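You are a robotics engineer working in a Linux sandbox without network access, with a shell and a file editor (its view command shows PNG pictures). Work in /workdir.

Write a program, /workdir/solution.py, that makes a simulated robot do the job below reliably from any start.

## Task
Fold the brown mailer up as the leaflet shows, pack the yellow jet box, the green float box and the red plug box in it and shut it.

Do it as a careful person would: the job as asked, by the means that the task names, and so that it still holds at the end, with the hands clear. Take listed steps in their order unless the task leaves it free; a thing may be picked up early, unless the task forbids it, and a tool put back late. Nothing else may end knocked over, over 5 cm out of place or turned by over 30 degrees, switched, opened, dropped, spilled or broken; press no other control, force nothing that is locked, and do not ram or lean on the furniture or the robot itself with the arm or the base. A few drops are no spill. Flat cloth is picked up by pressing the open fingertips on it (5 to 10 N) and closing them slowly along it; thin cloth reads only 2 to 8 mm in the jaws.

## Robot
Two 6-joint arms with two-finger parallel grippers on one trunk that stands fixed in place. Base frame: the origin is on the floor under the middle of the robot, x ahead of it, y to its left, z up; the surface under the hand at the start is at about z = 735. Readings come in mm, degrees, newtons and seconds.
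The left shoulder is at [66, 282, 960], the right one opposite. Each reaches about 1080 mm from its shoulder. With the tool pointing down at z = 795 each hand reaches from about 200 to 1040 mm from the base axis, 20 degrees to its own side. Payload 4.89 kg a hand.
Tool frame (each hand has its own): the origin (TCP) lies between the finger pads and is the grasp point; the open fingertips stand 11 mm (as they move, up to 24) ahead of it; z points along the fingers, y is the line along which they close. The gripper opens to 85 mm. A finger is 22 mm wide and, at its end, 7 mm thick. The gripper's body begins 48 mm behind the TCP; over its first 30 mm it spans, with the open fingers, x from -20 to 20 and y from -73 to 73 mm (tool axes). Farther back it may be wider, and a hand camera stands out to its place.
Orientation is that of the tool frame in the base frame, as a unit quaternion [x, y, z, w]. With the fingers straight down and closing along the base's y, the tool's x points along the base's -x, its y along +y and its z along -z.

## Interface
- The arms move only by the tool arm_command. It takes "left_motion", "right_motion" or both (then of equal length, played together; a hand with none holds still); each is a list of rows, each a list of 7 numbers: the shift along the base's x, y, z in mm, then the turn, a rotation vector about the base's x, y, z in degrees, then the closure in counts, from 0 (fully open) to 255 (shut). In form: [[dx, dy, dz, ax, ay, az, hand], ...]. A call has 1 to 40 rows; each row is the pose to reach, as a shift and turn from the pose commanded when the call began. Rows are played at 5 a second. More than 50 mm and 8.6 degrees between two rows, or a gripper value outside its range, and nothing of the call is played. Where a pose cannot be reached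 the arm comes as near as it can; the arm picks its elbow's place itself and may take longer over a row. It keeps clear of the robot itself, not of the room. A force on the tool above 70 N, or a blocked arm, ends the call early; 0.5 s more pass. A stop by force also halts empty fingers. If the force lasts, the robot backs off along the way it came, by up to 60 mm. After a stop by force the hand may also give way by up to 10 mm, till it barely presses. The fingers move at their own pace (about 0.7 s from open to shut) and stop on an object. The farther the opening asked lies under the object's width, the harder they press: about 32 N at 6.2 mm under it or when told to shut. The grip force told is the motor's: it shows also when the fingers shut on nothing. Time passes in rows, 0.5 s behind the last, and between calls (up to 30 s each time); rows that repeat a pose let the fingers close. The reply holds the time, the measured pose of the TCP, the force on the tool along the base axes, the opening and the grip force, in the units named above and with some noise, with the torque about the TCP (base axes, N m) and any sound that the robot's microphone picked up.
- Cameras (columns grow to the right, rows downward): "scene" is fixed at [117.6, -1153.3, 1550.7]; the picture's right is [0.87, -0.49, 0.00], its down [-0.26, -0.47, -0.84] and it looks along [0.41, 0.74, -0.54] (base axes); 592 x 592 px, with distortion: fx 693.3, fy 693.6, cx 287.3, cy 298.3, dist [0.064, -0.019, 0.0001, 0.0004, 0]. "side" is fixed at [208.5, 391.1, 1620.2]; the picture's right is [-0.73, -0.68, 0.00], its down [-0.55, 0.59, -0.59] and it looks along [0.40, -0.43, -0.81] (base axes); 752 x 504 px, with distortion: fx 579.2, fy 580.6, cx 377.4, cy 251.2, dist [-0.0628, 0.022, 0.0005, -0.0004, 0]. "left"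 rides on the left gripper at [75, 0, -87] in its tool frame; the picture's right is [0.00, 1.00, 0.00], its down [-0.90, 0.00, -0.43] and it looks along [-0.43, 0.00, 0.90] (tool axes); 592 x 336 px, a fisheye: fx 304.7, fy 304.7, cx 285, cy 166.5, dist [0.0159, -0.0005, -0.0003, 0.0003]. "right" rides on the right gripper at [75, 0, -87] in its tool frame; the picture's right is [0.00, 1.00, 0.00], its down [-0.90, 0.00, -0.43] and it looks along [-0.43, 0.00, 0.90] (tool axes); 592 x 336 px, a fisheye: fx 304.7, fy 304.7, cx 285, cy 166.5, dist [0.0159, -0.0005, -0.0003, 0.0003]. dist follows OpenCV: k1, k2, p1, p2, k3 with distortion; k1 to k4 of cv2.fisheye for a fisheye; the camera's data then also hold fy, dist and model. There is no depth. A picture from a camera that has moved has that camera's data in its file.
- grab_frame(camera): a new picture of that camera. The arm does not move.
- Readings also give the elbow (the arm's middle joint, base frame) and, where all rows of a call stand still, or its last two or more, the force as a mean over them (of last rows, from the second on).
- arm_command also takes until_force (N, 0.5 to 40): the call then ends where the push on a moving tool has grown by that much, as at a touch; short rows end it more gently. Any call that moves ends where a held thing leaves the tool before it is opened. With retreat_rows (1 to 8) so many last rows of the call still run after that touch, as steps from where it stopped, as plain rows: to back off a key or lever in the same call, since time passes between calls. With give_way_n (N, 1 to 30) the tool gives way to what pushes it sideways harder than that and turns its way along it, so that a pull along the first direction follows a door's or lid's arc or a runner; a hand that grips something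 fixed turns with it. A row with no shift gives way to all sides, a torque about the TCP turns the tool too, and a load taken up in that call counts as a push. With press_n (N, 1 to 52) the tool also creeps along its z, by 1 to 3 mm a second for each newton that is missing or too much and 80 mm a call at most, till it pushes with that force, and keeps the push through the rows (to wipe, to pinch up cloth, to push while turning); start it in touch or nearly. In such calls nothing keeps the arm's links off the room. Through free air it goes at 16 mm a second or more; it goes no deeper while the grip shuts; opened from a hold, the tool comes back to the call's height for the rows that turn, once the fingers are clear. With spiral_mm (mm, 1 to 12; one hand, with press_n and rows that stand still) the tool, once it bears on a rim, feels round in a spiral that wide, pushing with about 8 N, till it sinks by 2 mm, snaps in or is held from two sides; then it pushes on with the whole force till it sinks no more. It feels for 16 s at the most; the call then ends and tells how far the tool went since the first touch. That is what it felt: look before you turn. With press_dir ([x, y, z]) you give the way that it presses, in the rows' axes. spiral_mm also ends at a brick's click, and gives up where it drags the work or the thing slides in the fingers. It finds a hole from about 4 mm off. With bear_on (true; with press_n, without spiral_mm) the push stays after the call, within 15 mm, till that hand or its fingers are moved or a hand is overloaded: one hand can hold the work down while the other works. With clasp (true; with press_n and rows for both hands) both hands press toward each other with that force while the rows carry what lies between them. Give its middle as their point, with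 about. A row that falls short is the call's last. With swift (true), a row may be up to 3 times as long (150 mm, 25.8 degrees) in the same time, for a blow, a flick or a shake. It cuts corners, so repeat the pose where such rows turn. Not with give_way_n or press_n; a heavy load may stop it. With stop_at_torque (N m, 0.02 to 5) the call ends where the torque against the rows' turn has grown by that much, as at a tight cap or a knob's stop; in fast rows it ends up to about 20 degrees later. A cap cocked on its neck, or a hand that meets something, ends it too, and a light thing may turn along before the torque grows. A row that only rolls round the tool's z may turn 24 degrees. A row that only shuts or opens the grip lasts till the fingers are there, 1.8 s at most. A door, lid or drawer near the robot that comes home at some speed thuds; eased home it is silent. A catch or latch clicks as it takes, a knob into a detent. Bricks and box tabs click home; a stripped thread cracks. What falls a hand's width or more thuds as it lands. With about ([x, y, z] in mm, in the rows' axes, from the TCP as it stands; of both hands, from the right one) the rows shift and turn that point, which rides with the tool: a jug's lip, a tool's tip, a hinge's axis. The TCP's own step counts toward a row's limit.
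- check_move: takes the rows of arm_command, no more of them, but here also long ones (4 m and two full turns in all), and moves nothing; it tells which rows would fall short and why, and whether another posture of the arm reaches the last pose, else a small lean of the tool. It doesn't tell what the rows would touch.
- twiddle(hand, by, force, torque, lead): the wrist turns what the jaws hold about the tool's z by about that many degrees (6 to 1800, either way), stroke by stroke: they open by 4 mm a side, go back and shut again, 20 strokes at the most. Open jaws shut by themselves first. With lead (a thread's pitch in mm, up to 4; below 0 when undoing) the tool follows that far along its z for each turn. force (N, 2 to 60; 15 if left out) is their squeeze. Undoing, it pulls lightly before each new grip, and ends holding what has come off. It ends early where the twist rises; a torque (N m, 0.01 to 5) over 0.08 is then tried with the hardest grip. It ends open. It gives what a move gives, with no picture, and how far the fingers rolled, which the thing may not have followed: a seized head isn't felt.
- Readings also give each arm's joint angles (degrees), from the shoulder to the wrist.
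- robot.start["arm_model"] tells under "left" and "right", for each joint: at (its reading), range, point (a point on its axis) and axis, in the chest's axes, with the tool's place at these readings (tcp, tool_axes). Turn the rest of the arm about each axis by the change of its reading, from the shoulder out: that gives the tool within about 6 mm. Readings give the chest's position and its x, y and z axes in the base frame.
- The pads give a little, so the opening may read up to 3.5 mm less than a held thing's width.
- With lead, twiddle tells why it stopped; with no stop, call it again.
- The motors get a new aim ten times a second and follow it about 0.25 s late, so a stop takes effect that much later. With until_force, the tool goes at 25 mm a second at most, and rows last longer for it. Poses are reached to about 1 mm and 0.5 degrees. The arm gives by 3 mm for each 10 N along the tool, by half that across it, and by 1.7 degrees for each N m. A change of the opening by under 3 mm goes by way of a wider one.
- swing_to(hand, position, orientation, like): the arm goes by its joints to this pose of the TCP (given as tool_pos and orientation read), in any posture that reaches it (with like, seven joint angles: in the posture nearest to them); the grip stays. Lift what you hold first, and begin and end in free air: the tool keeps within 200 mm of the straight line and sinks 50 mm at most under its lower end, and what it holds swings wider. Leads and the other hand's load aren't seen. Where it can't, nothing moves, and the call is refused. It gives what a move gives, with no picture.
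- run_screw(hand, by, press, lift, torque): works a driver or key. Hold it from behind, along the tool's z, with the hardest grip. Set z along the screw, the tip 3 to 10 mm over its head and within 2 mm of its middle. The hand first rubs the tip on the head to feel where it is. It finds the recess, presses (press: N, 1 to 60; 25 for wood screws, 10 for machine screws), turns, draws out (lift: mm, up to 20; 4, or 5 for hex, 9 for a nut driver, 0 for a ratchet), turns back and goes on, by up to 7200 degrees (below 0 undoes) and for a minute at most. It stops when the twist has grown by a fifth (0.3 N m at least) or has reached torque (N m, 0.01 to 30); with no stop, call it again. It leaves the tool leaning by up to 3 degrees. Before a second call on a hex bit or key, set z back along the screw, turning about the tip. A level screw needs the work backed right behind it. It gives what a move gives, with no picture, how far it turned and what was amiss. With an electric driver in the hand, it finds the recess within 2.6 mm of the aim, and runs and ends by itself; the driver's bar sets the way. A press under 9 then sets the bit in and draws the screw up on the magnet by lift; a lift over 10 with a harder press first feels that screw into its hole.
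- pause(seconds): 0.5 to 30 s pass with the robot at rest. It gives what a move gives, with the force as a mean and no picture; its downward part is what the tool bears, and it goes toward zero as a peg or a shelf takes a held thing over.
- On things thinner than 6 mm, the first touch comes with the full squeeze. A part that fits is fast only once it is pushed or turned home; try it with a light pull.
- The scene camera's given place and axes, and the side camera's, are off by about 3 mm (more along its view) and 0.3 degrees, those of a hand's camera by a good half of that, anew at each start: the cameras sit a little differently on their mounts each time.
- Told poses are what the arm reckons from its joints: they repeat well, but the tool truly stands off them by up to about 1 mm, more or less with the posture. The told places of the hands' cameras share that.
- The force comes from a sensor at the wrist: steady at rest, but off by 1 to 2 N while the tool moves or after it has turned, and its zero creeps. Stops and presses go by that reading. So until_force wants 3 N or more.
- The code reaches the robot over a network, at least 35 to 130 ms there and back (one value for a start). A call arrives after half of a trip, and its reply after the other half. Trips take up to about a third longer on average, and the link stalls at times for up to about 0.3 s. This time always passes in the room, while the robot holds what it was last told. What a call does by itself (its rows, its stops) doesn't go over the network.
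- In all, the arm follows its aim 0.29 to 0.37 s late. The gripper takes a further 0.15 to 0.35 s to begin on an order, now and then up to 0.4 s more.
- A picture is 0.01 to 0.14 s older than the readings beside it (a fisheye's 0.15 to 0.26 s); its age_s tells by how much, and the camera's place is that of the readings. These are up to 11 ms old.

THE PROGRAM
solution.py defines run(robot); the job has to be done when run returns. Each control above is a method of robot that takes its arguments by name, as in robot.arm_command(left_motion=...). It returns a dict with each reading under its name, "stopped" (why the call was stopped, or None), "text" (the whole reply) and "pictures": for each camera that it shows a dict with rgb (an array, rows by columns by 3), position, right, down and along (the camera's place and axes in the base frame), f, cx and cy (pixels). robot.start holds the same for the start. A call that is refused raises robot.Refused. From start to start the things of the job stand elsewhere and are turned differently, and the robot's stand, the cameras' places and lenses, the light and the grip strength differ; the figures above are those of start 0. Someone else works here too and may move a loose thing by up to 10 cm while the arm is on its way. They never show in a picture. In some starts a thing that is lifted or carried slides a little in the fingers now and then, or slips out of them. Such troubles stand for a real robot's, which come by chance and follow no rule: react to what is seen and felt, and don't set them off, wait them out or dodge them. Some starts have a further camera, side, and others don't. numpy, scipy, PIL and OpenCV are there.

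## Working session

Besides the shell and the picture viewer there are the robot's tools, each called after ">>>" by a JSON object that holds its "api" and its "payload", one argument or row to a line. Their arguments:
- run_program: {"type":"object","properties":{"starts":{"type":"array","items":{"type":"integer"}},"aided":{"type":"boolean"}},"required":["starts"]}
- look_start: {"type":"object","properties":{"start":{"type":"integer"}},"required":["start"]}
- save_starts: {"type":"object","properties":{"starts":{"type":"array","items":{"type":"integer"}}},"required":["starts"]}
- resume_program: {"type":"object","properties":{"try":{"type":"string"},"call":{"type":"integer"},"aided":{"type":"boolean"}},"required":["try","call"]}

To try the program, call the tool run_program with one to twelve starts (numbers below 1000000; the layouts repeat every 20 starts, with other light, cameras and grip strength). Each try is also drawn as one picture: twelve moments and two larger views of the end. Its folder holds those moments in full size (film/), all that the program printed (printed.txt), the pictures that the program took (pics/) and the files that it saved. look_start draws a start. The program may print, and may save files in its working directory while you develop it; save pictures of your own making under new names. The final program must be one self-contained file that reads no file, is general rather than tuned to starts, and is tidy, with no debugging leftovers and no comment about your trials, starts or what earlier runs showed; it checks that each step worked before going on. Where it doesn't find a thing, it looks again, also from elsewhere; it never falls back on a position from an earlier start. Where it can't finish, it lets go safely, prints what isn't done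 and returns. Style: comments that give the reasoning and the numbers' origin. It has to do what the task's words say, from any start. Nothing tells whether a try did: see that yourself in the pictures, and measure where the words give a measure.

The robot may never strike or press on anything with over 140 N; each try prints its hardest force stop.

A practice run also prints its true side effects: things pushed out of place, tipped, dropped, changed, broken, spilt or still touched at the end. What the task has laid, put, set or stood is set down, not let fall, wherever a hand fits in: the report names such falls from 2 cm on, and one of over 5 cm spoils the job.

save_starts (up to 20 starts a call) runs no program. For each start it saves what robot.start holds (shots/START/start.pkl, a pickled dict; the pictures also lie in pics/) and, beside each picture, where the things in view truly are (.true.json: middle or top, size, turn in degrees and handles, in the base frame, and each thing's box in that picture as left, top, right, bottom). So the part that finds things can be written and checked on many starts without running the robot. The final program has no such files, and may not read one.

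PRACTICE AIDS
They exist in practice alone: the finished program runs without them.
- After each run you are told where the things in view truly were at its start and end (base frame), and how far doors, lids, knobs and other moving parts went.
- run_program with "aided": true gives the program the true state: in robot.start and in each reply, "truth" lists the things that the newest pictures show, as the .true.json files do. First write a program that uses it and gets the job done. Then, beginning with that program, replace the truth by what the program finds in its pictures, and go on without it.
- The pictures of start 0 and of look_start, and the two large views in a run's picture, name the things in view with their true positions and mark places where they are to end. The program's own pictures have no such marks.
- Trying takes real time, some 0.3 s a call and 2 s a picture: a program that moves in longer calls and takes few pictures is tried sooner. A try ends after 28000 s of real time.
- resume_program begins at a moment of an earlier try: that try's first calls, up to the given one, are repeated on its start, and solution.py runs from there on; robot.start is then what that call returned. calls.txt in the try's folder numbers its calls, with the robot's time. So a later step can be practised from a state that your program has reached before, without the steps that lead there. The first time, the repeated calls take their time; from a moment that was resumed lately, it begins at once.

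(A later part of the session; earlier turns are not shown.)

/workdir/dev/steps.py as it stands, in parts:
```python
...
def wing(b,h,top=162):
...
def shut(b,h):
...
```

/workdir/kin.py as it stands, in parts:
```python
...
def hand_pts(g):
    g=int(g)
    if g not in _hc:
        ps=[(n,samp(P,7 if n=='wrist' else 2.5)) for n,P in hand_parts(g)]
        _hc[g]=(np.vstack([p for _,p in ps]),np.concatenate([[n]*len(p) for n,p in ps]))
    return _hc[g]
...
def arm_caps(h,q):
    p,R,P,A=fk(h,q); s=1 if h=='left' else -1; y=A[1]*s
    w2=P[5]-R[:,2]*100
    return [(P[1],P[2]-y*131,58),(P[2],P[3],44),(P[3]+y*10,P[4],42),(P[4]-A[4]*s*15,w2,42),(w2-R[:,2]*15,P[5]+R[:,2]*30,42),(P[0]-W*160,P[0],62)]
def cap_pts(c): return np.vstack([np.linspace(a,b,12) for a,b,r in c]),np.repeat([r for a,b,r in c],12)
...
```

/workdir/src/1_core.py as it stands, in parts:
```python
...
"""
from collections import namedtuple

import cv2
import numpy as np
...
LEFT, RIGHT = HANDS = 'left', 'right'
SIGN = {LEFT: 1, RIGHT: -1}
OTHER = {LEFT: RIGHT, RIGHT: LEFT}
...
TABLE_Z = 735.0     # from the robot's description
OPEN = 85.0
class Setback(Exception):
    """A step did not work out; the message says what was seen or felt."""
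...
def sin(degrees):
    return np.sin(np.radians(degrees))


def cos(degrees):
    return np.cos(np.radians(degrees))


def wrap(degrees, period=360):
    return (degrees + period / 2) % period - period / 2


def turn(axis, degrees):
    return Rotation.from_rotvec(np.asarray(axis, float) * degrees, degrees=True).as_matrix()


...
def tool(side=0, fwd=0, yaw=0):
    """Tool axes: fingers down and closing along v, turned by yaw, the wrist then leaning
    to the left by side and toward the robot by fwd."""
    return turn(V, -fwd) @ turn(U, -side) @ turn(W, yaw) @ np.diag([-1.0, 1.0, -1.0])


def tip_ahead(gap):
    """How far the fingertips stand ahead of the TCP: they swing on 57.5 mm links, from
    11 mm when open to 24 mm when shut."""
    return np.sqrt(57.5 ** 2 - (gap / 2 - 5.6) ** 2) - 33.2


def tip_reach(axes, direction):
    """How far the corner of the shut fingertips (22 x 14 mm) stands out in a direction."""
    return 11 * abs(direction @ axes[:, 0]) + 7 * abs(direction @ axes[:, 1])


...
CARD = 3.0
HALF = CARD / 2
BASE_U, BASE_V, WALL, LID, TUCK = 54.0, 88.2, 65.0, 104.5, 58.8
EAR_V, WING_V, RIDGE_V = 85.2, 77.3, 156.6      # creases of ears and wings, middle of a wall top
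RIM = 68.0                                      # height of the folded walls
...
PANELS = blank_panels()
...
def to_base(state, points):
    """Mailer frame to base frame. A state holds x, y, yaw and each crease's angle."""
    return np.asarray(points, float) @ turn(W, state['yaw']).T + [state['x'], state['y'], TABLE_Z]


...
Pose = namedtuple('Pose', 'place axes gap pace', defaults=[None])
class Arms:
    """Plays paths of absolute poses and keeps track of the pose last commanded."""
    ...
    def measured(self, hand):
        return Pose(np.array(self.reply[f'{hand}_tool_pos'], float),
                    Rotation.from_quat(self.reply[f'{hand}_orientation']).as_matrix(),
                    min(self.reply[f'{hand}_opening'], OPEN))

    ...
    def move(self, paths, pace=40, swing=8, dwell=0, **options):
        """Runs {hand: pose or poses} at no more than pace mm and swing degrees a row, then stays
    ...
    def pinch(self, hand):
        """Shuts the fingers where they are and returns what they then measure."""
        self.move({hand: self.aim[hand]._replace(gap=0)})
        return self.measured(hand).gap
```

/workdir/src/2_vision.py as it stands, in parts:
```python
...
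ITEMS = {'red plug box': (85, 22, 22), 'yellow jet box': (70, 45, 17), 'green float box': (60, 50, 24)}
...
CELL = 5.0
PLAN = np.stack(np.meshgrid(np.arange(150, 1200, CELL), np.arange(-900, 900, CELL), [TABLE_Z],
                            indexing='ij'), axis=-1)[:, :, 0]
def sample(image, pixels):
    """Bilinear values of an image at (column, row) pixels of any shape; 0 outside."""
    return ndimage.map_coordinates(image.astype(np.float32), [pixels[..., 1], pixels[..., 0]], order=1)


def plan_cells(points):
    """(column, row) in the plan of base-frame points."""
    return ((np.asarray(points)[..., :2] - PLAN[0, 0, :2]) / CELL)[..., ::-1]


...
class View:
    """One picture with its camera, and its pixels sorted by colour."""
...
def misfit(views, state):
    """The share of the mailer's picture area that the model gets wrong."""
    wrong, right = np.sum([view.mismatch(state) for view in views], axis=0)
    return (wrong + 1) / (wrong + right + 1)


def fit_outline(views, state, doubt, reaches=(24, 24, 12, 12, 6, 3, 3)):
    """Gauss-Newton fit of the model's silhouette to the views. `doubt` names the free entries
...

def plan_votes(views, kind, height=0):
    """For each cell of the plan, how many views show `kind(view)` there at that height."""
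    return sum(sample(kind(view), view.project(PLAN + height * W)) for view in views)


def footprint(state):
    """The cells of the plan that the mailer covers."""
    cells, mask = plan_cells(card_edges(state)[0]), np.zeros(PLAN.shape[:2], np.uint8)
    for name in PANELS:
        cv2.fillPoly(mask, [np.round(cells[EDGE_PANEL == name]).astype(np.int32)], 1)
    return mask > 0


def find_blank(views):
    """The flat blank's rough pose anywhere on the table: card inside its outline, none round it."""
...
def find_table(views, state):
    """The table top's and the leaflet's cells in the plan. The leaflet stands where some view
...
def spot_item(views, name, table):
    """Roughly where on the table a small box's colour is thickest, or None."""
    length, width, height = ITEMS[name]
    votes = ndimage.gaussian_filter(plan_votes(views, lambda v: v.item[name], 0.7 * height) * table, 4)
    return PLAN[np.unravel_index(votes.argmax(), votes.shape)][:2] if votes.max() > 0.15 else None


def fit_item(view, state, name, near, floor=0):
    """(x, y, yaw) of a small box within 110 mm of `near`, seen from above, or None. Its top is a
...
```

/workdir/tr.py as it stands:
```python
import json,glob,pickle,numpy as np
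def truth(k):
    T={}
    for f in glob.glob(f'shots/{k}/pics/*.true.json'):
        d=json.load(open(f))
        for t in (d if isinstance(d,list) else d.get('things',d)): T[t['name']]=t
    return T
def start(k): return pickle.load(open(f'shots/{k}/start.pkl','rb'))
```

View /workdir/start0/pics/000_side.png

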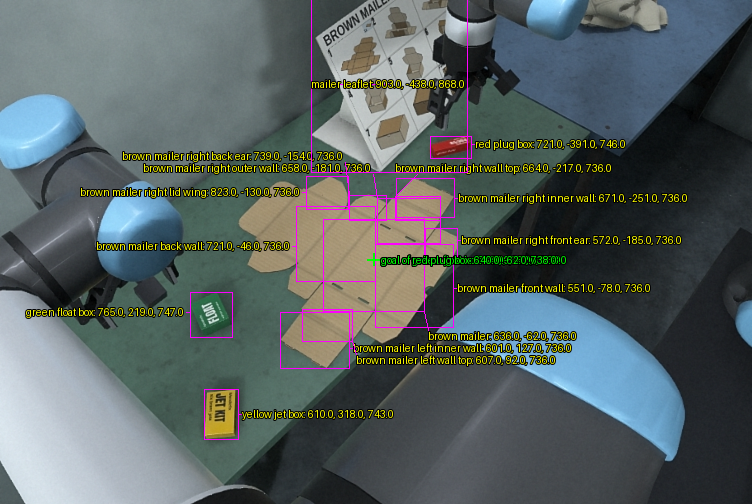

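```bash
cd /workdir; cat > src/3_job.py <<'EOF'

# ---------------------------------------------------------------- hands and eyes

SHUT_TIP = (0, 0, tip_ahead(0))
ABOVE_ALL = 300     # fingertips this high clear the leaflet (265) and the upright lid (230)


def frame(x, y, yaw=0):
    return {'x': x, 'y': y, 'yaw': yaw}


def pad(gap, side):
    """The end of the inner face of the finger on the tool's +y or -y side."""
    return 0, side * gap / 2, tip_ahead(gap)


class Bench:
    """The robot, and what it knows of the table, the mailer and the small boxes."""

    def __init__(self, robot):
        self.robot, self.arms = robot, Arms(robot)
        self.move = self.arms.move
        self.colours = {camera: View(camera, picture).table_colour
                        for camera, picture in robot.start['pictures'].items()}
        self.state = {}
        self.table = self.leaflet = None    # their cells in the plan
        self.spots = {}                     # roughly where each small box lies
        self.views = []                     # the latest look at the mailer
        self.holder = RIGHT                 # the hand that lets go last
        self.attempt = 0                    # of the current step

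    def pose(self, point, axes, gap=0, at=SHUT_TIP, pace=None, within=None):
        """The pose with the tool's point `at` on a point of the mailer's frame, or of another."""
        within = within or self.state
        axes = turn(W, within['yaw']) @ axes
        return Pose(to_base(within, point) - axes @ at, axes, gap, pace)

    def lifted(self, hand, by, gap=None):
        aim = self.arms.aim[hand]
        return Pose(aim.place + by * W, aim.axes, aim.gap if gap is None else gap)

    def overhead(self, hand):
        return self.lifted(hand, max(TABLE_Z + ABOVE_ALL + SHUT_TIP[2] - self.arms.aim[hand].place[2], 0))

    def home(self, hand):
        """Beside the mailer and clear of its flaps, with all of it in the hand's camera."""
        return self.pose([-10, SIGN[hand] * 195, 185], tool(SIGN[hand] * 18), OPEN)

    def view(self, camera):
        return View(camera, self.robot.grab_frame(camera=camera)['pictures'][camera], self.colours[camera])

    def views_from(self, paths):
        """The hands' pictures from the ends of these paths; two rows let the picture catch up."""
        self.move(paths, dwell=2)
        return [self.view(hand) for hand in paths]

    def look(self, expected):
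        """Takes both hands home and fits the model, starting from the angles expected."""
        self.views = self.views_from({hand: self.home(hand) for hand in HANDS})
        self.state = fit_mailer(self.views, self.state, expected)

    def require(self, crease, least, most):
        if not least <= self.state[crease] <= most:
            raise Setback(f'the {crease} crease stands at {self.state[crease]:.0f} degrees')

    def pinch_card(self, hand, what):
        if not 1.5 < self.arms.pinch(hand) < 5:
            raise Setback(f'the fingers measure {self.arms.measured(hand).gap:.1f} mm, not {what}')

    def let_go(self):
        """Frees the folding hand before the holding one, or a loaded flap would flick the blank away."""
        for hand in (OTHER[self.holder], self.holder):
            aim = self.arms.measured(hand)
            free = aim._replace(gap=min(aim.gap + 20, OPEN))
            self.move({hand: free}, dwell=2)
            self.move({hand: free._replace(place=free.place - 60 * free.axes[:, 2])}, pace=15)
            self.move({hand: self.overhead(hand)})
        if self.state:
            self.move({hand: self.pose([-10, s * 195, ABOVE_ALL], tool(), OPEN) for hand, s in SIGN.items()})


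def landing(b, point, axes, depth=12, gap=0, within=None):
    """A path that sets the fingertips on flat card and aims `depth` into it. The arm gives
    3 mm for each 10 N; faster than 4 mm a row it would strike with over 70 N."""
    corner = tip_reach(axes, W) if gap == 0 else 11 * abs(axes[2, 0])
    return [b.pose([*point, CARD + corner + above], axes, gap, pad(gap, 0), pace, within)
            for above, pace in ((45, None), (14, None), (4, 6), (-depth, 4))]


# ---------------------------------------------------------------- the small boxes

def scan_table(b):
    """Pictures of the whole table from above, from farther out on each new attempt."""
    b.move({hand: b.overhead(hand) for hand in HANDS})
    return [view for x in (700, 450) for view in b.views_from(
        {hand: b.pose([x, s * (230 + 70 * b.attempt), 370], tool(), OPEN, within=frame(0, 0))
         for hand, s in SIGN.items()})]


def aim_at_item(b, hand, name):
    """Hovers over a small box, lower and turned with it, until two looks agree on its frame."""
    item = frame(*b.spots[name])
    for height in (150, 60, 60, 60):
        view, = b.views_from({hand: b.pose([0, 0, height], tool(), OPEN, within=item)})
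        found = fit_item(view, b.state, name, b.spots[name])
        if found is None:
            break
        steady = height < 100 and np.linalg.norm(found[:2] - b.spots[name]) < 8
        item, b.spots[name] = frame(*found[:2], item['yaw'] + wrap(found[2] - item['yaw'], 180)), found[:2]
        if steady:
            return item
    raise Setback(f'the {name} is not where it was last seen')


def carrying(b, name, point, within=None, gap=0, pace=None):
    """The pose that holds a small box by its top 16 mm, with the middle of its bottom at `point`."""
    _, width, height = ITEMS[name]
    return b.pose(point, tool(), gap, (0, 0, tip_ahead(width) + max(4, height - 16)), pace, within)


def holds(b, hand, name):
    """The pads give, so a held box may read up to 3.5 mm narrower than it is."""
    return -4.5 < b.arms.measured(hand).gap - ITEMS[name][1] < 3


def pick(b, hand, name):
    """Grips a small box across its width and returns the frame where it lies."""
    item, gap = aim_at_item(b, hand, name), min(ITEMS[name][1] + 30, OPEN)
    b.move({hand: carrying(b, name, [0, 0, 35], item, gap)}, pace=12, dwell=2)
    if b.move({hand: carrying(b, name, [0, 0, 0], item, gap)}, pace=5, until_force=8):
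        raise Setback(f'the fingers met something on their way round the {name}')
    b.arms.pinch(hand)
    if not holds(b, hand, name):
        raise Setback(f'the fingers measure {b.arms.measured(hand).gap:.1f} mm, not the {name}')
    return item


def set_down(b, hand, name, point, within=None):
    """Lowers the held box till it bears at `point` and frees it. False if it bears higher up."""
    if not holds(b, hand, name):
        raise Setback(f'the {name} slipped out of the fingers')
    rest = carrying(b, name, point, within)
    b.move({hand: rest._replace(place=rest.place - 3 * W)}, pace=4, until_force=6)
    if b.arms.measured(hand).place[2] > rest.place[2] + 14:
        return False
    b.move({hand: b.lifted(hand, 0, ITEMS[name][1] + 7)}, dwell=1)
    b.move({hand: b.lifted(hand, 90 - point[2])}, pace=25)
    return True


def hand_for(b, name):
    return LEFT if b.spots[name][1] > b.state['y'] else RIGHT


def room_round(cells):
    return CELL * ndimage.distance_transform_edt(~cells)


def park(b, name, room):
    """Moves a small box to the nearest place with room for it and for the open fingers."""
    free = (room > 100) & (room_round(~b.table) > 85) & (room_round(b.leaflet) > 85)
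    for other, spot in b.spots.items():
        free &= (other == name) | (np.linalg.norm(PLAN[..., :2] - spot, axis=2) > 115)
    if not free.any():
        raise Setback(f'there is no free place for the {name}')
    places, hand = PLAN[free][:, :2], hand_for(b, name)
    place = places[np.linalg.norm(places - b.spots[name], axis=1).argmin()]
    b.move({OTHER[hand]: b.pose([500, -SIGN[hand] * 280, ABOVE_ALL], tool(), OPEN, within=frame(0, 0)),
            hand: b.pose([*b.spots[name], ABOVE_ALL], tool(), OPEN, within=frame(0, 0))})
    item = pick(b, hand, name)
    b.move({hand: [carrying(b, name, [0, 0, 35], within) for within in (item, frame(*place))]}, pace=25)
    if not set_down(b, hand, name, [0, 0, 0], frame(*place)):
        raise Setback(f'something lies under the {name}')
    b.spots[name] = place
    b.move({hand: b.overhead(hand)})


# ---------------------------------------------------------------- laying the blank ready

MIDDLE = 45     # u of the middle of the smallest circle round the blank; its radius is 245


def survey(b):
    views = scan_table(b)
    b.state = fit_outline(views, find_blank(views), frame(30, 30, 10))
    if misfit(views, b.state) > 0.15:
        raise Setback('the flat blank was not found')
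    b.table, b.leaflet = find_table(views, b.state)
    for name in ITEMS:
        b.spots[name] = spot_item(views, name, b.table)
        if b.spots[name] is None:
            raise Setback(f'the {name} was not found')


def drag_path(b):
    """Frames of the blank's middle on its way to the folding place: lid away from the robot, front
    wall 30 mm over the table's edge, and a hand's room beside the leaflet. While it is still turned
    it keeps farther from both, by its circle's radius."""
    table = PLAN[b.table]
    edge, beside = table[:, 0].min(), PLAN[b.leaflet][:, 1].max(initial=table[:, 1].mean() - 200)
    yaw = wrap(b.state['yaw'])
    turning = [(edge + np.interp(abs(a), [0, 60], [MIDDLE + 90, 235]),
                beside + np.interp(abs(a), [0, 60], [225, 275]), a)
               for a in np.linspace(yaw, 0, int(abs(yaw) / 5) + 2)]
    shifting = np.linspace([*to_base(b.state, MIDDLE * U)[:2], yaw], turning[0], 6, endpoint=False)
    return [frame(*row) for row in (*shifting, *turning)]


def blank_at(middle, aside=0):
    return frame(*to_base(middle, [-MIDDLE, aside, 0])[:2], middle['yaw'])


def drag(b, path):
    """Slides the blank under two fingertips, by up to 70 degrees. The pads grip card better than
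    the table does."""
    stroke = np.clip(path[0]['yaw'], -70, 70)
    grips = [{**middle, 'yaw': middle['yaw'] - path[0]['yaw'] + stroke / 2} for middle in path
             if abs(middle['yaw'] - path[0]['yaw']) <= 72]
    presses = {hand: [landing(b, [0, s * 95], tool(s * 10), 4, within=grip) for grip in grips]
               for hand, s in SIGN.items()}
    b.move({hand: presses[hand][0] for hand in HANDS})
    b.move({hand: [press[-1]._replace(pace=10) for press in presses[hand]] for hand in HANDS}, dwell=1)
    b.move({hand: b.lifted(hand, 40) for hand in HANDS}, pace=20)


def lay_ready(b):
    """Drags the blank to the folding place, first parking the small boxes that it would meet or
    that lie where the hands will work low, up to 45 mm beyond the side flaps."""
    survey(b)
    for _ in range(8):
        path = drag_path(b)
        if np.linalg.norm(to_base(path[0], 0 * U) - to_base(path[-1], 0 * U)) < 8 and abs(path[0]['yaw']) < 3:
            return calibrate(b)
        swept = [blank_at(middle) for middle in path] + [blank_at(path[-1], v) for v in (-45, 45)]
        room = room_round(np.any([footprint(state) for state in swept], axis=0))
        in_the_way = [name for name, spot in b.spots.items() if sample(room, plan_cells([spot])) < 65]
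        for name in in_the_way:
            park(b, name, room)
        if not in_the_way:
            drag(b, path)
        over = frame(*np.mean([[middle['x'], middle['y']] for middle in path], axis=0))
        views = b.views_from({hand: b.pose([-20, s * 140, ABOVE_ALL], tool(s * 5), OPEN, within=over)
                              for hand, s in SIGN.items()})
        b.state = fit_outline(views, find_blank(views), frame(30, 30, 10))
        for name in ITEMS:
            spot = spot_item(views, name, b.table)
            b.spots[name] = b.spots[name] if spot is None else spot
    raise Setback('the blank does not follow the fingers')


def calibrate(b):
    """Finds each hand camera's error on its mount (stated as about 1.5 mm and 0.2 degrees): it
    turns with the wrist, while the blank lies still."""
    views = [view for yaw, u, height in ((80, -20, 240), (-90, 20, 150)) for view in b.views_from(
        {hand: b.pose([u, s * 160, height], tool(s * 5, 0, s * yaw), OPEN) for hand, s in SIGN.items()})]
    views += b.views_from({hand: b.home(hand) for hand in HANDS})
    mounts = {(hand, k): 1.5 if k < 3 else 0.2 for hand in HANDS for k in range(6)}
    b.state = fit_outline(views, b.state, {**frame(10, 10, 3), 'front': 2, **mounts})
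    if max(misfit([view], b.state) for view in views) > 0.1:
        raise Setback('the blank did not lie still')


# ---------------------------------------------------------------- holding the mailer

def hold_side_flap(b, hand):
    """Two spread fingertips on a flat side flap, out of the way of the walls' swing."""
    s, b.holder = SIGN[hand], hand
    return landing(b, [0, s * 172], tool(s * 25, 0, -s * 90), gap=65)


def hold_front_wall(b, hand):
    """Pinches the standing front wall near its end and presses it onto the table with about 12 N."""
    s, b.holder = SIGN[hand], hand
    b.move({hand: [b.pose([-BASE_U, s * 48, w], tool(s * 12, 0, -s * 90), 30, pace=pace)
                   for w, pace in ((100, None), (42, 20))]})
    b.pinch_card(hand, 'the front wall')
    b.move({hand: b.lifted(hand, -4)}, pace=2)


def free_front_wall(b, hand):
    for by, gap in ((4, 0), (0, 30), (55, 30)):
        b.move({hand: b.lifted(hand, by, gap)})


def hold_ridge(b, hand):
    """Two spread fingertips press a finished side wall down with about 20 N."""
    s, b.holder = SIGN[hand], hand
    b.move({hand: [b.pose([-6, s * 84, w], tool(s * 22, 0, -s * 90), 55, (-11, 0, tip_ahead(55)), pace)
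                   for w, pace in ((115, None), (RIM + 10, 20), (RIM - 7, 4))]})


def lift_spread(b, hand):
    """Spread fingertips leave while opening; else they would drag the card along."""
    b.move({hand: b.lifted(hand, 50, b.arms.aim[hand].gap + 12)}, pace=25)


def over_lid(b, hand, u):
    """A path from home round the wing to above the upright lid, the open jaws across it."""
    s = SIGN[hand]
    return [b.pose([along, s * v, w], tool(0, 0, -s * yaw), OPEN)
            for along, v, w, yaw in ((-10, 170, 240, 45), (40, 110, 255, 90), (u, 0, 250, 90))]


# ---------------------------------------------------------------- folding
# A crease keeps about 0.6 of what it was bent beyond 10 degrees, a little more if it is held
# there. So what has to stand square by itself is bent to about 160 degrees.

def on_wall(end, angle, radius, v, behind=HALF):
    """A point behind the back (end = 1) or front (-1) wall raised by an angle."""
    return np.array([end * (BASE_U + radius * cos(angle) + behind * sin(angle)), v,
                     HALF + radius * sin(angle) - behind * cos(angle)])


def raise_back_wall(b):
    """No finger fits under flat card, but a pad pushed 4 mm against the tuck's edge lifts it by
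    friction. The tuck is then pinched and draws lid and back wall up behind it, taut."""
    hinge = BASE_U + WALL + LID

    def finger(u, w, fwd=0, gap=50):
        return b.pose([u, 0, w], tool(0, fwd, -90), gap, pad(gap, 1))

    def edge(angle, radius, fwd=-7, under=0):
        return finger(hinge + radius * cos(angle) + 1.4 * sin(angle),
                      HALF + radius * sin(angle) - 1.4 * cos(angle) - under, fwd)

    def held(angle, radius):
        tuck = np.interp(angle, [90, 140], [90, 125])
        return b.pose(on_wall(1, angle, radius, 0, 0) + 33 * np.array([cos(tuck), 0, sin(tuck)]),
                      tool(0, tuck - 90, -90))

    pushed, b.holder = TUCK - 4.3 - b.attempt, RIGHT
    b.move({LEFT: [finger(290, 60, -7), finger(288, 8, -7), edge(0, 65)],
            RIGHT: landing(b, [-24, -35], tool(-25, 42))})
    b.move({LEFT: edge(0, pushed)}, pace=3)
    b.move({LEFT: [edge(a, pushed) for a in range(5, 51, 5)]}, dwell=1)
    # Let down again, it stays about 20 degrees up, and the finger gets under it.
    b.move({LEFT: [edge(a, r) for a, r in ((42, 56), (34, 56), (26, 56), (20, 58), (18, 66))]})
    b.move({LEFT: [finger(286, 6), finger(277, 6)]
            + [edge(a, 56, 0, np.interp(a, [20, 90], [15, 24])) for a in range(30, 91, 10)]})
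    b.move({LEFT: [finger(hinge + HALF, 34.5, gap=gap) for gap in (38, 26, 14)] + [held(0, WALL + LID)]})
    b.pinch_card(LEFT, 'the tuck')
    b.move({LEFT: [held(a, WALL + LID - min(a / 45, 2)) for a in np.arange(7.5, 136, 7.5)]}, dwell=20)
    b.move({LEFT: [held(a, WALL + LID - 1) for a in range(127, 76, -7)]})
    b.move({LEFT: b.lifted(LEFT, 0, 50)}, dwell=2)
    b.move({LEFT: b.lifted(LEFT, 45), RIGHT: b.lifted(RIGHT, 45)})
    b.look({'back': 70, 'tuck': 10})
    b.require('back', 50, 110)


def front_push(b, angle, radius=None):
    """The shut fingers' far edge behind the front wall. Beyond 132 degrees the wall pushes back
    hard, so the aim goes deeper by what the arm gives."""
    point = on_wall(-1, angle, radius or np.interp(angle, [-10, 60], [60, 54]),
                    np.interp(angle, [90, 120], [25, 0]))
    return b.pose(point - 0.35 * max(angle - 132, 0) * W,
                  tool(np.interp(angle, [20, 100], [0, 8]), np.interp(angle, [60, 130], [25, 10])),
                  at=(-11, 0, SHUT_TIP[2]))


def back_push(b, angle, radius=54):
    """The shut fingers behind the back wall, reaching in from the left under the lid's wing."""
    axes = tool(np.interp(angle, [92, 120], [48, 12]), np.interp(angle, [65, 95, 115, 146], [-38, -30, -24, 0]))
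    behind = HALF + tip_reach(axes, np.array([sin(angle), 0, -cos(angle)]))
    point = on_wall(1, angle, radius, np.interp(angle, [90, 122], [66, 0]), behind)
    return b.pose(point - 0.35 * max(angle - 132, 0) * W, axes)


def raise_front_wall(b):
    """The front wall overhangs the table, so a finger lifts it from below."""
    b.holder = RIGHT
    b.move({LEFT: [b.pose([-145, 50, 100], tool(0, 25)), b.pose([-138, 25, -17], tool(0, 25)),
                   front_push(b, -14, 62)],
            RIGHT: landing(b, [10, -35], tool(-35))})
    b.move({LEFT: [front_push(b, a) for a in range(0, 91, 10)]}, dwell=3)
    b.move({LEFT: [front_push(b, a) for a in range(80, 29, -10)] + [front_push(b, 30, 80)]})
    b.move({LEFT: b.lifted(LEFT, 60), RIGHT: b.lifted(RIGHT, 40)})
    b.look({'front': 45})
    b.require('front', 30, 110)


def square_wall(b, wall):
    """Bends the back or front wall far enough over that it springs back to upright."""
    if wall == 'back':
        push, first = back_push, 62
        way_in = [b.pose([20, 190, 100], tool(30)), b.pose([125, 175, 70], tool(48, -30)), back_push(b, 45, 65)]
        way_out = [b.pose([125, 90, 55], tool(48, -30)), b.pose([120, 175, 65], tool(40, -20))]
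    else:
        push, first = front_push, 26
        way_in = [b.pose([-125, 70, 105], tool(10, 20)), front_push(b, 25, 75)]
        way_out = [b.pose([-115, 25, 95], tool(5, 18))]
    most = 160 + 2 * b.attempt
    b.move({LEFT: way_in, RIGHT: hold_side_flap(b, RIGHT)})
    b.move({LEFT: [push(b, a) for a in range(first, 135, 6)]}, pace=20)
    b.move({LEFT: [push(b, a) for a in np.linspace(138, most, 10)]}, dwell=20)
    b.move({LEFT: [push(b, a) for a in range(most - 5, 69, -9)]}, pace=20)
    b.move({LEFT: way_out})
    lift_spread(b, RIGHT)
    # Bent so far, the wall presses its ears on the side flaps, and they stay bent back.
    b.look({wall: 91, f'left {wall} ear': -35, f'right {wall} ear': -35})
    b.require(wall, 86 - 3 * b.attempt, 105)


def fold_ears(b, hand):
    """Sweeps one side's two ears in, the shut fingers low behind each."""
    s = SIGN[hand]

    def behind(end, angle, radius=38, w=14, clear=0):
        along = np.array([-end * sin(angle), s * cos(angle), 0])
        normal = np.array([end * cos(angle), s * sin(angle), 0])
        if end > 0:     # leaning out under the wing, and not back toward the leaflet
            axes = tool(s * np.interp(angle, [-50, 0, 60, 130], [42, 52, 52, 30]),
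                        np.interp(angle, [-50, 20, 110], [-12, 0, 16]))
        else:
            axes = tool(s * np.interp(angle, [-50, 30], [5, 32]), np.interp(angle, [-20, 60, 140], [18, 8, 0]))
        return b.pose([end * BASE_U, s * EAR_V, w] + radius * along
                      + (HALF + tip_reach(axes, normal) + clear) * normal, axes)

    hold_front_wall(b, OTHER[hand])
    for end in (1, -1):
        axes = turn(W, -b.state['yaw']) @ behind(end, -50).axes
        b.move({hand: [b.pose([end * 105, s * 160, 75], axes), b.pose([end * 112, s * 105, 18], axes),
                       behind(end, -50, 40, clear=2)]})
        b.move({hand: [behind(end, a) for a in range(-32, 161, 16)]}, dwell=10)
        b.move({hand: [behind(end, a) for a in (140, 120, 100)]
                + [behind(end, 85, clear=3), behind(end, 80, w=30, clear=25),
                   b.pose([end * 20, s * 170, 60], tool(s * 35))]})
    free_front_wall(b, OTHER[hand])
    b.look({f'{hand} back ear': 90, f'{hand} front ear': 90})
    for ear in ('back ear', 'front ear'):
        b.require(f'{hand} {ear}', 55, 135)


def roll_side_wall(b, hand):
    """Lifts the side flap by its edge like the tuck, raises it against the ears, rolls its inner
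    half over them between the jaws, and presses the tabs home with the palm."""
    s = SIGN[hand]

    def nail(v, w, lean=0, gap=0):      # the back of the inner finger's tip
        return b.pose([3, s * v, w], tool(s * lean), gap, (0, -s * (gap / 2 + 7), tip_ahead(gap)))

    def edge(angle, radius):
        return nail(RIDGE_V + radius * cos(angle) + 2.2 * sin(angle), HALF + radius * sin(angle) - 2.2 * cos(angle))

    def astride(w, lean, gap):          # the outer finger's pad keeps the outer wall upright
        return b.pose([3, s * 90.2, w], tool(s * lean), gap, pad(gap, s))

    def palm(w, gap, v=89.5, lean=0, fwd=34):       # tilted so that the palm meets the wall's top
        return b.pose([15, s * v, w], turn(U, -s * lean) @ tool(0, fwd), gap, pad(gap, s))

    pushed, clicks = 61.5 - b.attempt, b.arms.clicks
    hold_front_wall(b, OTHER[hand])
    b.move({hand: [nail(232, 40), nail(229, 8), edge(0, 72)]})
    b.move({hand: edge(0, pushed)}, pace=3)
    b.move({hand: [edge(a, pushed) for a in range(6, 61, 6)]}, dwell=1)
    b.move({hand: [edge(a, 63) for a in (52, 44, 36, 28)] + [edge(22, 66), edge(20, 76)]})
    b.move({hand: [nail(*row) for row in (
        (228, 12, 30), (214, 11, 40), (202, 22, 42), (192, 40, 45), (180, 57, 48), (165, 73, 50, 15),
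        (147, 86, 52, 30))]})
    b.move({hand: [nail(129, 95, 54, 45), nail(110, 100, 55, 60), nail(92, 101, 55, 62)]})
    b.move({hand: astride(42, 55, 62)}, pace=12)
    b.move({hand: [astride(50, 30, 52), astride(52, 10, 42)]}, swing=6)
    b.move({hand: [astride(42, 3, 38), astride(36, 0, 32)]}, pace=5, swing=4)
    # The jaws go down wide and shut on the way up; else they would jam the tabs on the floor.
    b.move({hand: [palm(38, 36, 91.5), palm(22, 36, 93, -3)]}, pace=8)
    for gaps in ((32, 28, 24), (20, 16, 12.5)):
        b.move({hand: [palm(26.5 - gap / 8, gap, 88.5 + gap / 8, 1.5 - gap / 8) for gap in np.repeat(gaps, 2)]})
    b.move({hand: palm(25, 8.5)}, dwell=3)
    b.move({hand: palm(0, 8.5)}, pace=4, dwell=6)
    b.move({hand: palm(11, 8.5)}, pace=6)
    b.move({hand: b.lifted(hand, 0, 24)}, dwell=2)
    b.move({hand: [palm(40, 24, 97), palm(100, 24, 97, fwd=10)]})
    free_front_wall(b, OTHER[hand])
    b.look({f'{hand} {part}': 90 for part in ('outer', 'top', 'inner')})
    if b.arms.clicks == clicks:
        raise Setback('its tabs did not click')
    b.require(f'{hand} outer', 80, 100)


# Side by side the three boxes leave the fingers no room, so the green one goes on the yellow one.
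# All keep clear of the walls, where the wings and the tuck come down.
SLOTS = {'red plug box': (3, -27, CARD), 'yellow jet box': (3, 17, CARD), 'green float box': (3, 17, CARD + 17)}


def pack(b, name):
    spot = spot_item(scan_table(b) if b.attempt else b.views, name, b.table)
    b.spots[name] = b.spots[name] if spot is None else spot
    hand, (u, v, _) = hand_for(b, name), SLOTS[name]
    item = pick(b, hand, name)
    above = RIM + 17
    b.move({hand: [carrying(b, name, [0, 0, above], item), carrying(b, name, [-20, SIGN[hand] * 190, above]),
                   carrying(b, name, [-20, v, above]), carrying(b, name, [u, v, above - 5])]}, pace=30)
    if not set_down(b, hand, name, SLOTS[name]):
        raise Setback(f'the {name} did not go into the mailer')
    b.move({hand: b.pose([-30, v, 110], tool(), b.arms.aim[hand].gap)})
    b.look({})


def fold_wing(b, hand):
    """Sweeps a wing in while the other hand pinches the lid, which would else fold instead."""
    s, other = SIGN[hand], OTHER[hand]

    def behind(angle, radius=42, clear=0, w=122):
        along, normal = np.array([-sin(angle), s * cos(angle), 0]), np.array([cos(angle), s * sin(angle), 0])
        axes = tool(s * np.interp(angle, [0, 90, 150], [50, 45, 25]), np.interp(angle, [0, 60, 150], [0, 5, 38]))
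        return b.pose([61, s * WING_V, w] + radius * along + (HALF + tip_reach(axes, normal) + clear) * normal, axes)

    b.holder, way_in, most = other, over_lid(b, other, 64), 162 + 3 * b.attempt
    b.move({other: way_in + [b.pose([64, 0, 164], tool(0, 0, s * 90), OPEN, pace=25)]})
    b.pinch_card(other, 'the lid')
    b.move({hand: [behind(0, 100, 18, 140), behind(0, 42, 18)]})
    b.move({hand: [behind(a) for a in (15, 30, 45)]}, pace=15)
    b.move({hand: [behind(a) for a in (*range(60, 136, 15), 145, most - 5, most)]}, dwell=15)
    b.move({hand: [behind(a) for a in (145, 130, 115, 100)] + [behind(85, clear=3), behind(80, clear=35, w=130)]})
    b.move({other: b.lifted(other, 0, 60)})
    b.move({other: way_in[::-1], hand: b.home(hand)})
    b.look({f'{hand} wing': 90})
    b.require(f'{hand} wing', 80, 115)


LID_HINGE = np.array([59, 0, 66.3])     # the ears let the back wall lean out by about 5 degrees


def on_tuck(lid, fold, radius):
    """A point of the tuck, with the lid `lid` degrees open and the tuck folded by `fold`."""
    return (LID_HINGE + LID * np.array([-cos(lid), 0, sin(lid)])
            + radius * np.array([-cos(lid - fold), 0, sin(lid - fold)]))


def fold_tuck(b):
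    """Twists the pinched tuck over, the lid leaning back to spare the wrist. It is left short of
    square on purpose: its spring against the front wall is what keeps the lid shut."""
    def held(lid, fold, gap=0, radius=33):
        return b.pose(on_tuck(lid, fold, radius), tool(0, 90 - lid + fold, 90), gap)

    hold_ridge(b, LEFT)
    b.move({RIGHT: over_lid(b, RIGHT, 64) + [held(93, 6, OPEN)._replace(pace=25)]})
    b.pinch_card(RIGHT, 'the tuck')
    b.move({RIGHT: [held(*row) for row in np.linspace((97, 16), (142, 122), 11)]}, dwell=12)
    b.move({RIGHT: [held(*row) for row in np.linspace((135, 112), (105, 72), 5)]})
    b.move({RIGHT: held(105, 72, 40)})
    b.move({RIGHT: [held(105, 72, 40, 100), b.pose([-10, -170, 225], tool(-10, 20, 30), 40)]})
    lift_spread(b, LEFT)
    b.look({'lid': -18, 'tuck': 67})
    b.require('tuck', 50, 100)


def shut_lid(b):
    """The open jaws straddle lid and tuck like a V, which holds the tuck curled in past the front
    wall while the lid swings down. Then one finger presses the lid flat."""
    def astride(lid, fold, gap=38, above=0):
        fwd = np.clip(57 - lid, -18, 22)
        to_lid, to_tuck = max(90 - lid - fwd, 0), 90 - fold + lid + fwd
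        radius = 32 if to_tuck > 60 else min(32, gap * cos(to_lid) / sin(to_lid + to_tuck) - 2)
        point = on_tuck(lid, fold, radius) + (HALF + above) * np.array([sin(lid - fold), 0, cos(lid - fold)])
        return b.pose(point, tool(0, fwd, 90), gap, pad(gap, 1))

    def press(lid, fwd=0, gap=80):
        return b.pose(LID_HINGE + [-66 * cos(lid), 0, 66 * sin(lid) + HALF], tool(0, fwd, 90), gap, pad(gap, -1))

    hold_ridge(b, LEFT)
    b.move({RIGHT: over_lid(b, RIGHT, 64)[:2] + [astride(112, 67, 56, above) for above in (55, 25)]})
    b.move({RIGHT: [astride(112, 67, 56, 4), astride(111, 80, 56), astride(109, 92, 56), astride(106, 104, 56)]}, pace=8)
    b.move({RIGHT: [astride(*row) for row in (
        (100, 108, 50), (97, 108, 50), (94, 110, 44), (91, 110, 44), (88, 112), (85, 112))]})
    b.move({RIGHT: [astride(lid, 114) for lid in (78, 71, 64, 57, 50, 43, 36, 30, 26, 22)]}, pace=10)
    b.move({RIGHT: [press(21, 18, 48), press(20, 14, 58), press(19, 9, 69), press(18, 5)]}, dwell=3)
    b.move({RIGHT: [press(lid) for lid in (15, 10, 5, 0, -4)]}, dwell=10)
    b.move({RIGHT: b.lifted(RIGHT, 60)}, pace=10)
    lift_spread(b, LEFT)
    b.look({'back': 90, 'lid': 90, 'tuck': 90})
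    b.require('lid', 84, 100)


STEPS = [
    ('lay the blank ready', lay_ready),
    ('raise the back wall', raise_back_wall),
    ('raise the front wall', raise_front_wall),
    *((f'square the {wall} wall', partial(square_wall, wall=wall)) for wall in ('back', 'front')),
    *((f'fold the {hand} ears in', partial(fold_ears, hand=hand)) for hand in (LEFT, RIGHT)),
    *((f'lock the {hand} side wall', partial(roll_side_wall, hand=hand)) for hand in (RIGHT, LEFT)),
    *((f'pack the {name}', partial(pack, name=name)) for name in SLOTS),
    *((f'fold the {hand} wing', partial(fold_wing, hand=hand)) for hand in (RIGHT, LEFT)),
    ('fold the tuck', fold_tuck),
    ('shut the lid', shut_lid)]
EOF
python3 - <<'EOF'
import re
p='/workdir/src/1_core.py'; s=open(p).read()
s=s.replace("from collections import namedtuple\n","from collections import namedtuple\nfrom functools import partial\n"); open(p,'w').write(s)
p='/workdir/src/2_vision.py'; s=open(p).read()
s=s.replace('''def plan_votes(''','''def fit_mailer(views, state, expected):
    """The mailer's pose and angles, fitted from the state with the expected angles put in."""
    doubt = {'x': 8, 'y': 8, 'yaw': 4, **{name: 5 for name in PANELS if name != 'base'}}
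    return fit_outline(views, {**state, **expected}, doubt)


def plan_votes(''',1); open(p,'w').write(s)
EOF
cat runs/028_start14/calls.txt | head -5; tail -3 runs/028_start14/calls.txt | cut -c1-200; python3 -c "
from tr import *
for k in range(20):
    T=truth(k); print(k,{n[:6]:(t['centre'][:2],t['yaw']) for n,t in T.items() if 'now' not in t and 'centre' in t})
"; python3 -c "
from tr import *
print([ (n,t) for n,t in truth(0).items()][:4])"
```

```text
1 2.3 s arm_command
2 2.4 s grab_frame
3 6.2 s arm_command
4 7.7 s arm_command
5 9.5 s arm_command
195 421.1 s grab_frame
196 451.7 s pause
197 451.8 s grab_frame
0 {'brown ': ([636.0, -62.0], -79.0), 'yellow': ([610.0, 318.0], 139.0), 'green ': ([765.0, 219.0], -18.0), 'red pl': ([721.0, -391.0], 62.0), 'mailer': ([903.0, -438.0], -84.0)}
1 {'brown ': ([734.0, 43.0], -101.0), 'yellow': ([776.0, 414.0], 51.0), 'green ': ([585.0, 207.0], 27.0), 'red pl': ([745.0, -287.0], 130.0)}
2 {'brown ': ([700.0, 43.0], -98.0), 'yellow': ([862.0, 292.0], 70.0), 'green ': ([699.0, 459.0], -29.0), 'red pl': ([716.0, -252.0], 12.0)}
3 {'brown ': ([539.0, -72.0], -78.0), 'yellow': ([602.0, 192.0], 32.0), 'green ': ([760.0, 122.0], 25.0), 'red pl': ([495.0, -365.0], -92.0), 'mailer': ([806.0, -440.0], -91.0)}
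4 {'brown ': ([562.0, -25.0], -94.0), 'yellow': ([810.0, 238.0], -166.0), 'green ': ([646.0, 343.0], 105.0), 'red pl': ([647.0, -239.0], 112.0)}
5 {'brown ': ([621.0, 161.0], -134.0), 'yellow': ([486.0, 317.0], -45.0), 'green ': ([640.0, 396.0], -118.0), 'red pl': ([552.0, -269.0], 122.0), 'mailer': ([741.0, -347.0], -89.0)}
6 {'brown ': ([528.0, -129.0], -84.0), 'yellow': ([597.0, 257.0], -41.0), 'green ': ([685.0, 160.0], -88.0), 'red pl': ([443.0, -527.0], -32.0), 'mailer': ([735.0, -465.0], -85.0)}
7 {'brown ': ([640.0, -17.0], 141.0), 'yellow': ([795.0, 95.0], -68.0), 'green ': ([558.0, 214.0], -175.0), 'red pl': ([554.0, -410.0], -62.0), 'mailer': ([833.0, -444.0], -88.0)}
8 {'brown ': ([612.0, -107.0], -86.0), 'yellow': ([626.0, 184.0], -65.0), 'green ': ([832.0, 306.0], 103.0), 'red pl': ([571.0, -453.0], 82.0), 'mailer': ([853.0, -481.0], -93.0)}
9 {'brown ': ([748.0, 52.0], 130.0), 'yellow': ([554.0, 302.0], 82.0), 'green ': ([672.0, 425.0], -128.0), 'red pl': ([562.0, -338.0], 147.0)}
10 {'brown ': ([555.0, -82.0], -70.0), 'yellow': ([544.0, 219.0], 162.0), 'green ': ([644.0, 203.0], 26.0), 'red pl': ([492.0, -338.0], 139.0), 'mailer': ([836.0, -442.0], -87.0)}
11 {'brown ': ([597.0, 108.0], -62.0), 'yellow': ([618.0, 336.0], -170.0), 'green ': ([745.0, 469.0], 38.0), 'red pl': ([660.0, -151.0], -10.0)}
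12 {'brown ': ([545.0, -15.0], -69.0), 'yellow': ([498.0, 269.0], 94.0), 'green ': ([780.0, 346.0], 125.0), 'red pl': ([582.0, -302.0], 124.0), 'mailer': ([796.0, -423.0], -83.0)}
13 {'brown ': ([701.0, 120.0], -88.0), 'yellow': ([756.0, 440.0], -6.0), 'green ': ([600.0, 438.0], 171.0), 'red pl': ([612.0, -331.0], -159.0), 'mailer': ([856.0, -329.0], -90.0)}
14 {'brown ': ([510.0, 83.0], -90.0), 'yellow': ([510.0, 402.0], -81.0), 'green ': ([678.0, 319.0], -146.0), 'red pl': ([494.0, -287.0], -45.0), 'mailer': ([747.0, -348.0], -91.0)}
15 {'brown ': ([600.0, 39.0], -88.0), 'yellow': ([500.0, 207.0], -21.0), 'green ': ([718.0, 289.0], -166.0), 'red pl': ([567.0, -466.0], -22.0)}
16 {'brown ': ([649.0, 125.0], -82.0), 'yellow': ([675.0, 502.0], 157.0), 'green ': ([550.0, 420.0], -153.0), 'red pl': ([565.0, -117.0], -165.0)}
17 {'brown ': ([527.0, -133.0], -97.0), 'yellow': ([543.0, 240.0], -85.0), 'green ': ([723.0, 82.0], 163.0), 'red pl': ([620.0, -371.0], -126.0), 'mailer': ([817.0, -474.0], -94.0)}
18 {'brown ': ([550.0, -152.0], -76.0), 'yellow': ([514.0, 236.0], -92.0), 'green ': ([727.0, 135.0], -3.0), 'red pl': ([524.0, -465.0], 140.0), 'mailer': ([795.0, -492.0], -89.0)}
19 {'brown ': ([644.0, -53.0], -87.0), 'yellow': ([722.0, 230.0], 161.0), 'green ': ([859.0, 140.0], 47.0), 'red pl': ([689.0, -352.0], 159.0), 'mailer': ([925.0, -431.0], -90.0)}
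[('brown mailer', {'name': 'brown mailer', 'centre': [636.0, -62.0, 736.0], 'size': [176.0, 108.0, 3.0], 'yaw': -79.0, 'tilt': 0, 'foot_top_z': [735.0, 738.0], 'box': [-23, 7, 89, 128]}), ('yellow jet box', {'name': 'yellow jet box', 'centre': [610.0, 318.0, 743.0], 'size': [70.0, 45.0, 17.0], 'yaw': 139.0, 'tilt': 0, 'foot_top_z': [735.0, 752.0], 'box': [249, -14, 327, 61]}), ('brown mailer inside', {'name': 'brown mailer inside', 'top': [640.0, -62.0, 738.0], 'size': [132.0, 81.0], 'yaw': -79.0}), ('green float box', {'name': 'green float box', 'centre': [765.0, 219.0, 747.0], 'size': [60.0, 50.0, 24.0], 'yaw': -18.0, 'tilt': 0, 'foot_top_z': [735.0, 759.0], 'box': [182, 125, 233, 187]})]
```

```bash
cd /workdir; cat > src/4_run.py <<'EOF'


def run(robot):
    b = Bench(robot)
    for index, (name, step) in enumerate(STEPS):
        for b.attempt in range(4):
            try:
                step(b)
                break
            except Setback as setback:
                print(f'Could not {name}: {setback}')
                b.let_go()
        else:
            print('Not done:', ', '.join(name for name, _ in STEPS[index:]))
            return
    print('The mailer is folded, packed and shut.')
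EOF
cat > dry2.py <<'EOF'
# dry2.py starts [verbose]: kinematic check of src/ on layouts
import sys,kin,numpy as np
from tr import truth,start
from scipy.spatial import cKDTree
from multiprocessing import Pool
SRC=''.join(open(f'src/{n}.py').read() for n in('1_core','2_vision','3_job'))
def one(k):
    G={}; exec(SRC,G); s=start(k); T=truth(k); turn=G['turn']; W=G['W']; PLAN=G['PLAN']
    vs=[G['View'](c,p) for c,p in s['pictures'].items()]; m=T['brown mailer']
    true=dict(x=m['centre'][0],y=m['centre'][1],yaw=G['wrap'](m['yaw']+90))
    tab,lf=G['find_table'](vs,true); xe=XE.get(k) or PLAN[tab][:,0].min()+5; l=T.get('mailer leaflet') or dict(centre=[PLAN[lf][:,0].min()+92,PLAN[lf][:,1].max()-205,0],yaw=-90)
    LA=turn(W,l['yaw']+90); LC=np.array([*l['centre'][:2],735]); q=(PLAN-LC)@LA; lf=(abs(q[...,0])<96)&(abs(q[...,1])<210)
    tab=(PLAN[...,0]>=xe)&(PLAN[...,0]<xe+520)&(abs(PLAN[...,1]-LC[1]-400)<600)
    items={n:np.array([*T[n]['centre'][:2],G['wrap'](T[n]['yaw'],180)]) for n in G['ITEMS']}
    def leaf(p):
        q=(p-LC)@LA; a=np.stack([q[:,0]+96.5,q[:,2]],1); d=np.array([138,265.]); t=np.clip(a@d/(d@d),0,1)
        return np.hypot(np.linalg.norm(a-t[:,None]*d,axis=1),np.maximum(abs(q[:,1])-210,0))
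    out=[f"== {k} xe={xe} yl={PLAN[lf][:,1].max()} xl={PLAN[lf][:,0].min()-xe}"]; S={}
    def note(n,v): S[n]=min(S.get(n,1e9),v)
    class R:
        Refused=ValueError; start=s; q={h:np.array(s[h+'_joint angles'])[kin.J] for h in G['HANDS']}
        def arm_command(r,**kw):
            rep=dict(b.arms.reply,stopped=None,text=''); n=max(len(v) for a,v in kw.items() if a.endswith('motion'))
            for i in sorted({*range(1,n,3),n-1}):
                A={}
                for h in G['HANDS']:
                    a=b.arms.aim[h]; row=kw.get(h+'_motion',[[0]*6+[255-3*a.gap]]*n)[i]; p=a.place+row[:3]; X=turn(row[3:6],1)@a.axes
                    r.q[h],e=kin.ik(h,p,X,r.q[h]); note(h[0]+'short',-e)
                    pts=kin.hand_pts(row[6]//32*32)[0][::25]@X.T+p; cp,cr=kin.cap_pts(kin.arm_caps(h,r.q[h])); A[h]=P,Q=np.vstack([pts,cp]),np.r_[np.zeros(len(pts)),cr]
                    note(h[0]+'leaf',(leaf(P)-Q).min()); note(h[0]+'wall',(xe+520-P[:,0]-Q).min())
                    far=np.r_[:len(pts),len(pts)+36:len(pts)+60]; own=np.r_[:12,60:72]
                    note(h[0]+'self',(np.linalg.norm(P[far][::3,None]-cp[own],axis=2)-Q[far][::3,None]-cr[own]).min())
                    note(h[0]+'q5',min(r.q[h][4],180-r.q[h][4])); note(h[0]+'q6',175-abs(r.q[h][5])); note(h[0]+'elb',min(r.q[h][2],160-r.q[h][2]))
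                    rep.update({h+'_tool_pos':p,h+'_orientation':kin.Rot.from_matrix(X).as_quat(),h+'_opening':max(3,85-row[6]/3)})
                (P,Q),(P2,Q2)=A.values(); note('HH',(np.linalg.norm(P[::3,None]-P2[::3],axis=2)-Q[::3,None]-Q2[::3]).min())
            S['t']=S.get('t',0)+n/5+.6
            return rep
    b=G['Bench'](R()); b.view=lambda c:None
    drag=G['drag']; park=G['park']
    def drag2(b,path):
        drag(b,path); p=[m for m in path if abs(m['yaw']-path[0]['yaw'])<=72]; true.update(G['blank_at'](p[-1]))
        E=[G['card_edges'](G['blank_at'](m))[0] for m in p]; out.append(f"  drag: card-leaflet {leaf(E[0]).min():.0f}>{min(leaf(e).min() for e in E):.0f} wall {min(xe+520-e[:,0].max() for e in E):.0f} at {true['x']:.0f},{true['y']:.0f}")
    def park2(b,n,*a): park(b,n,*a); out.append(f'  park {n[:5]} {items[n][:2]}->{b.spots[n]}'); items[n]=np.r_[b.spots[n],0]
    G.update(drag=drag2,park=park2,fit_outline=lambda v,s,d:dict(true),find_blank=lambda v:0,misfit=lambda *a:0,find_table=lambda *a:(tab,lf),spot_item=lambda v,n,t:items[n][:2],fit_item=lambda v,s,n,*a:items[n],fit_mailer=lambda v,s,e:{**s,**e},holds=lambda *a:True)
    for name,step in G['STEPS']:
        S.clear()
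        try: step(b)
        except G['Setback'] as e:
            if 'click' not in str(e): out.append(str(e))
        lim=dict(short=-1,leaf=25,wall=25,self=40,q5=15,q6=8,elb=12,H=25)
        bad={a:round(v) for a,v in S.items() if len(sys.argv)>2 or v<lim.get(a[1:],-1e9)}
        if bad: out.append(f'  {name}: '+' '.join(f'{a}={v}' for a,v in bad.items()))
    return '\n'.join(out)
XE={}
if __name__=='__main__':
    for t in Pool(4).imap(one,eval(sys.argv[1])): print(t,flush=True)
EOF
nproc; export OMP_NUM_THREADS=1; time python3 dry2.py '[14]' v
```

```text
2
== 14 xe=420.0 yl=-140.0 xl=230.0
  lay the blank ready: lshort=0 lleaf=351 lwall=198 lself=225 lq5=72 lq6=87 lelb=37 rshort=0 rleaf=136 rwall=198 rself=246 rq5=72 rq6=73 relb=43 HH=140 t=18
  raise the back wall: lshort=0 lleaf=179 lwall=87 lself=165 lq5=72 lq6=100 lelb=25 rshort=0 rleaf=198 rwall=398 rself=190 rq5=72 rq6=149 relb=29 HH=62 t=31
  raise the front wall: lshort=0 lleaf=313 lwall=398 lself=107 lq5=72 lq6=142 lelb=14 rshort=0 rleaf=151 rwall=378 rself=233 rq5=58 rq6=150 relb=42 HH=70 t=12
  square the back wall: lshort=0 lleaf=223 lwall=158 lself=202 lq5=45 lq6=157 lelb=34 rshort=0 rleaf=86 rwall=356 rself=212 rq5=65 rq6=97 relb=36 HH=141 t=25
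  square the front wall: lshort=0 lleaf=255 lwall=398 lself=94 lq5=72 lq6=142 lelb=12 rshort=0 rleaf=86 rwall=356 rself=212 rq5=65 rq6=97 relb=36 HH=135 t=24
  fold the left ears in: lshort=0 lleaf=285 lwall=240 lself=63 lq5=40 lq6=150 lelb=7 rshort=0 rleaf=197 rwall=398 rself=246 rq5=72 rq6=117 relb=43 HH=87 t=30
  fold the right ears in: lshort=0 lleaf=315 lwall=398 lself=187 lq5=72 lq6=99 lelb=30 rshort=0 rleaf=41 rwall=238 rself=158 rq5=38 rq6=139 relb=24 HH=87 t=30
  lock the right side wall: lshort=0 lleaf=315 lwall=398 lself=187 lq5=72 lq6=99 lelb=30 rshort=0 rleaf=125 rwall=385 rself=189 rq5=35 rq6=141 relb=30 HH=47 t=43
  lock the left side wall: lshort=0 lleaf=285 lwall=385 lself=160 lq5=36 lq6=143 lelb=23 rshort=0 rleaf=197 rwall=398 rself=246 rq5=72 rq6=117 relb=43 HH=43 t=43
  pack the red plug box: lshort=0 lleaf=441 lwall=398 lself=225 lq5=72 lq6=165 lelb=37 rshort=0 rleaf=126 rwall=385 rself=180 rq5=72 rq6=130 relb=29 HH=114 t=22
  pack the yellow jet box: lshort=0 lleaf=230 lwall=357 lself=177 lq5=72 lq6=79 lelb=28 rshort=0 rleaf=220 rwall=398 rself=246 rq5=72 rq6=163 relb=43 HH=107 t=24
  pack the green float box: lshort=0 lleaf=235 lwall=213 lself=200 lq5=72 lq6=144 lelb=33 rshort=0 rleaf=220 rwall=398 rself=246 rq5=72 rq6=163 relb=43 HH=104 t=21
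  fold the right wing: lshort=0 lleaf=236 lwall=292 lself=225 lq5=72 lq6=99 lelb=37 rshort=0 rleaf=94 rwall=296 rself=202 rq5=40 rq6=152 relb=33 HH=42 t=22
  fold the left wing: lshort=0 lleaf=291 lwall=296 lself=138 lq5=42 lq6=151 lelb=19 rshort=0 rleaf=199 rwall=292 rself=246 rq5=72 rq6=114 relb=43 HH=36 t=22
  fold the tuck: lshort=0 lleaf=331 lwall=366 lself=200 lq5=68 lq6=86 lelb=31 rshort=0 rleaf=200 rwall=294 rself=220 rq5=48 rq6=104 relb=38 HH=67 t=24
  shut the lid: lshort=0 lleaf=331 lwall=366 lself=200 lq5=68 lq6=86 lelb=31 rshort=0 rleaf=164 rwall=176 rself=246 rq5=72 rq6=112 relb=43 HH=70 t=29
real	0m2.899s
user	0m2.585s
sys	0m0.193s
```

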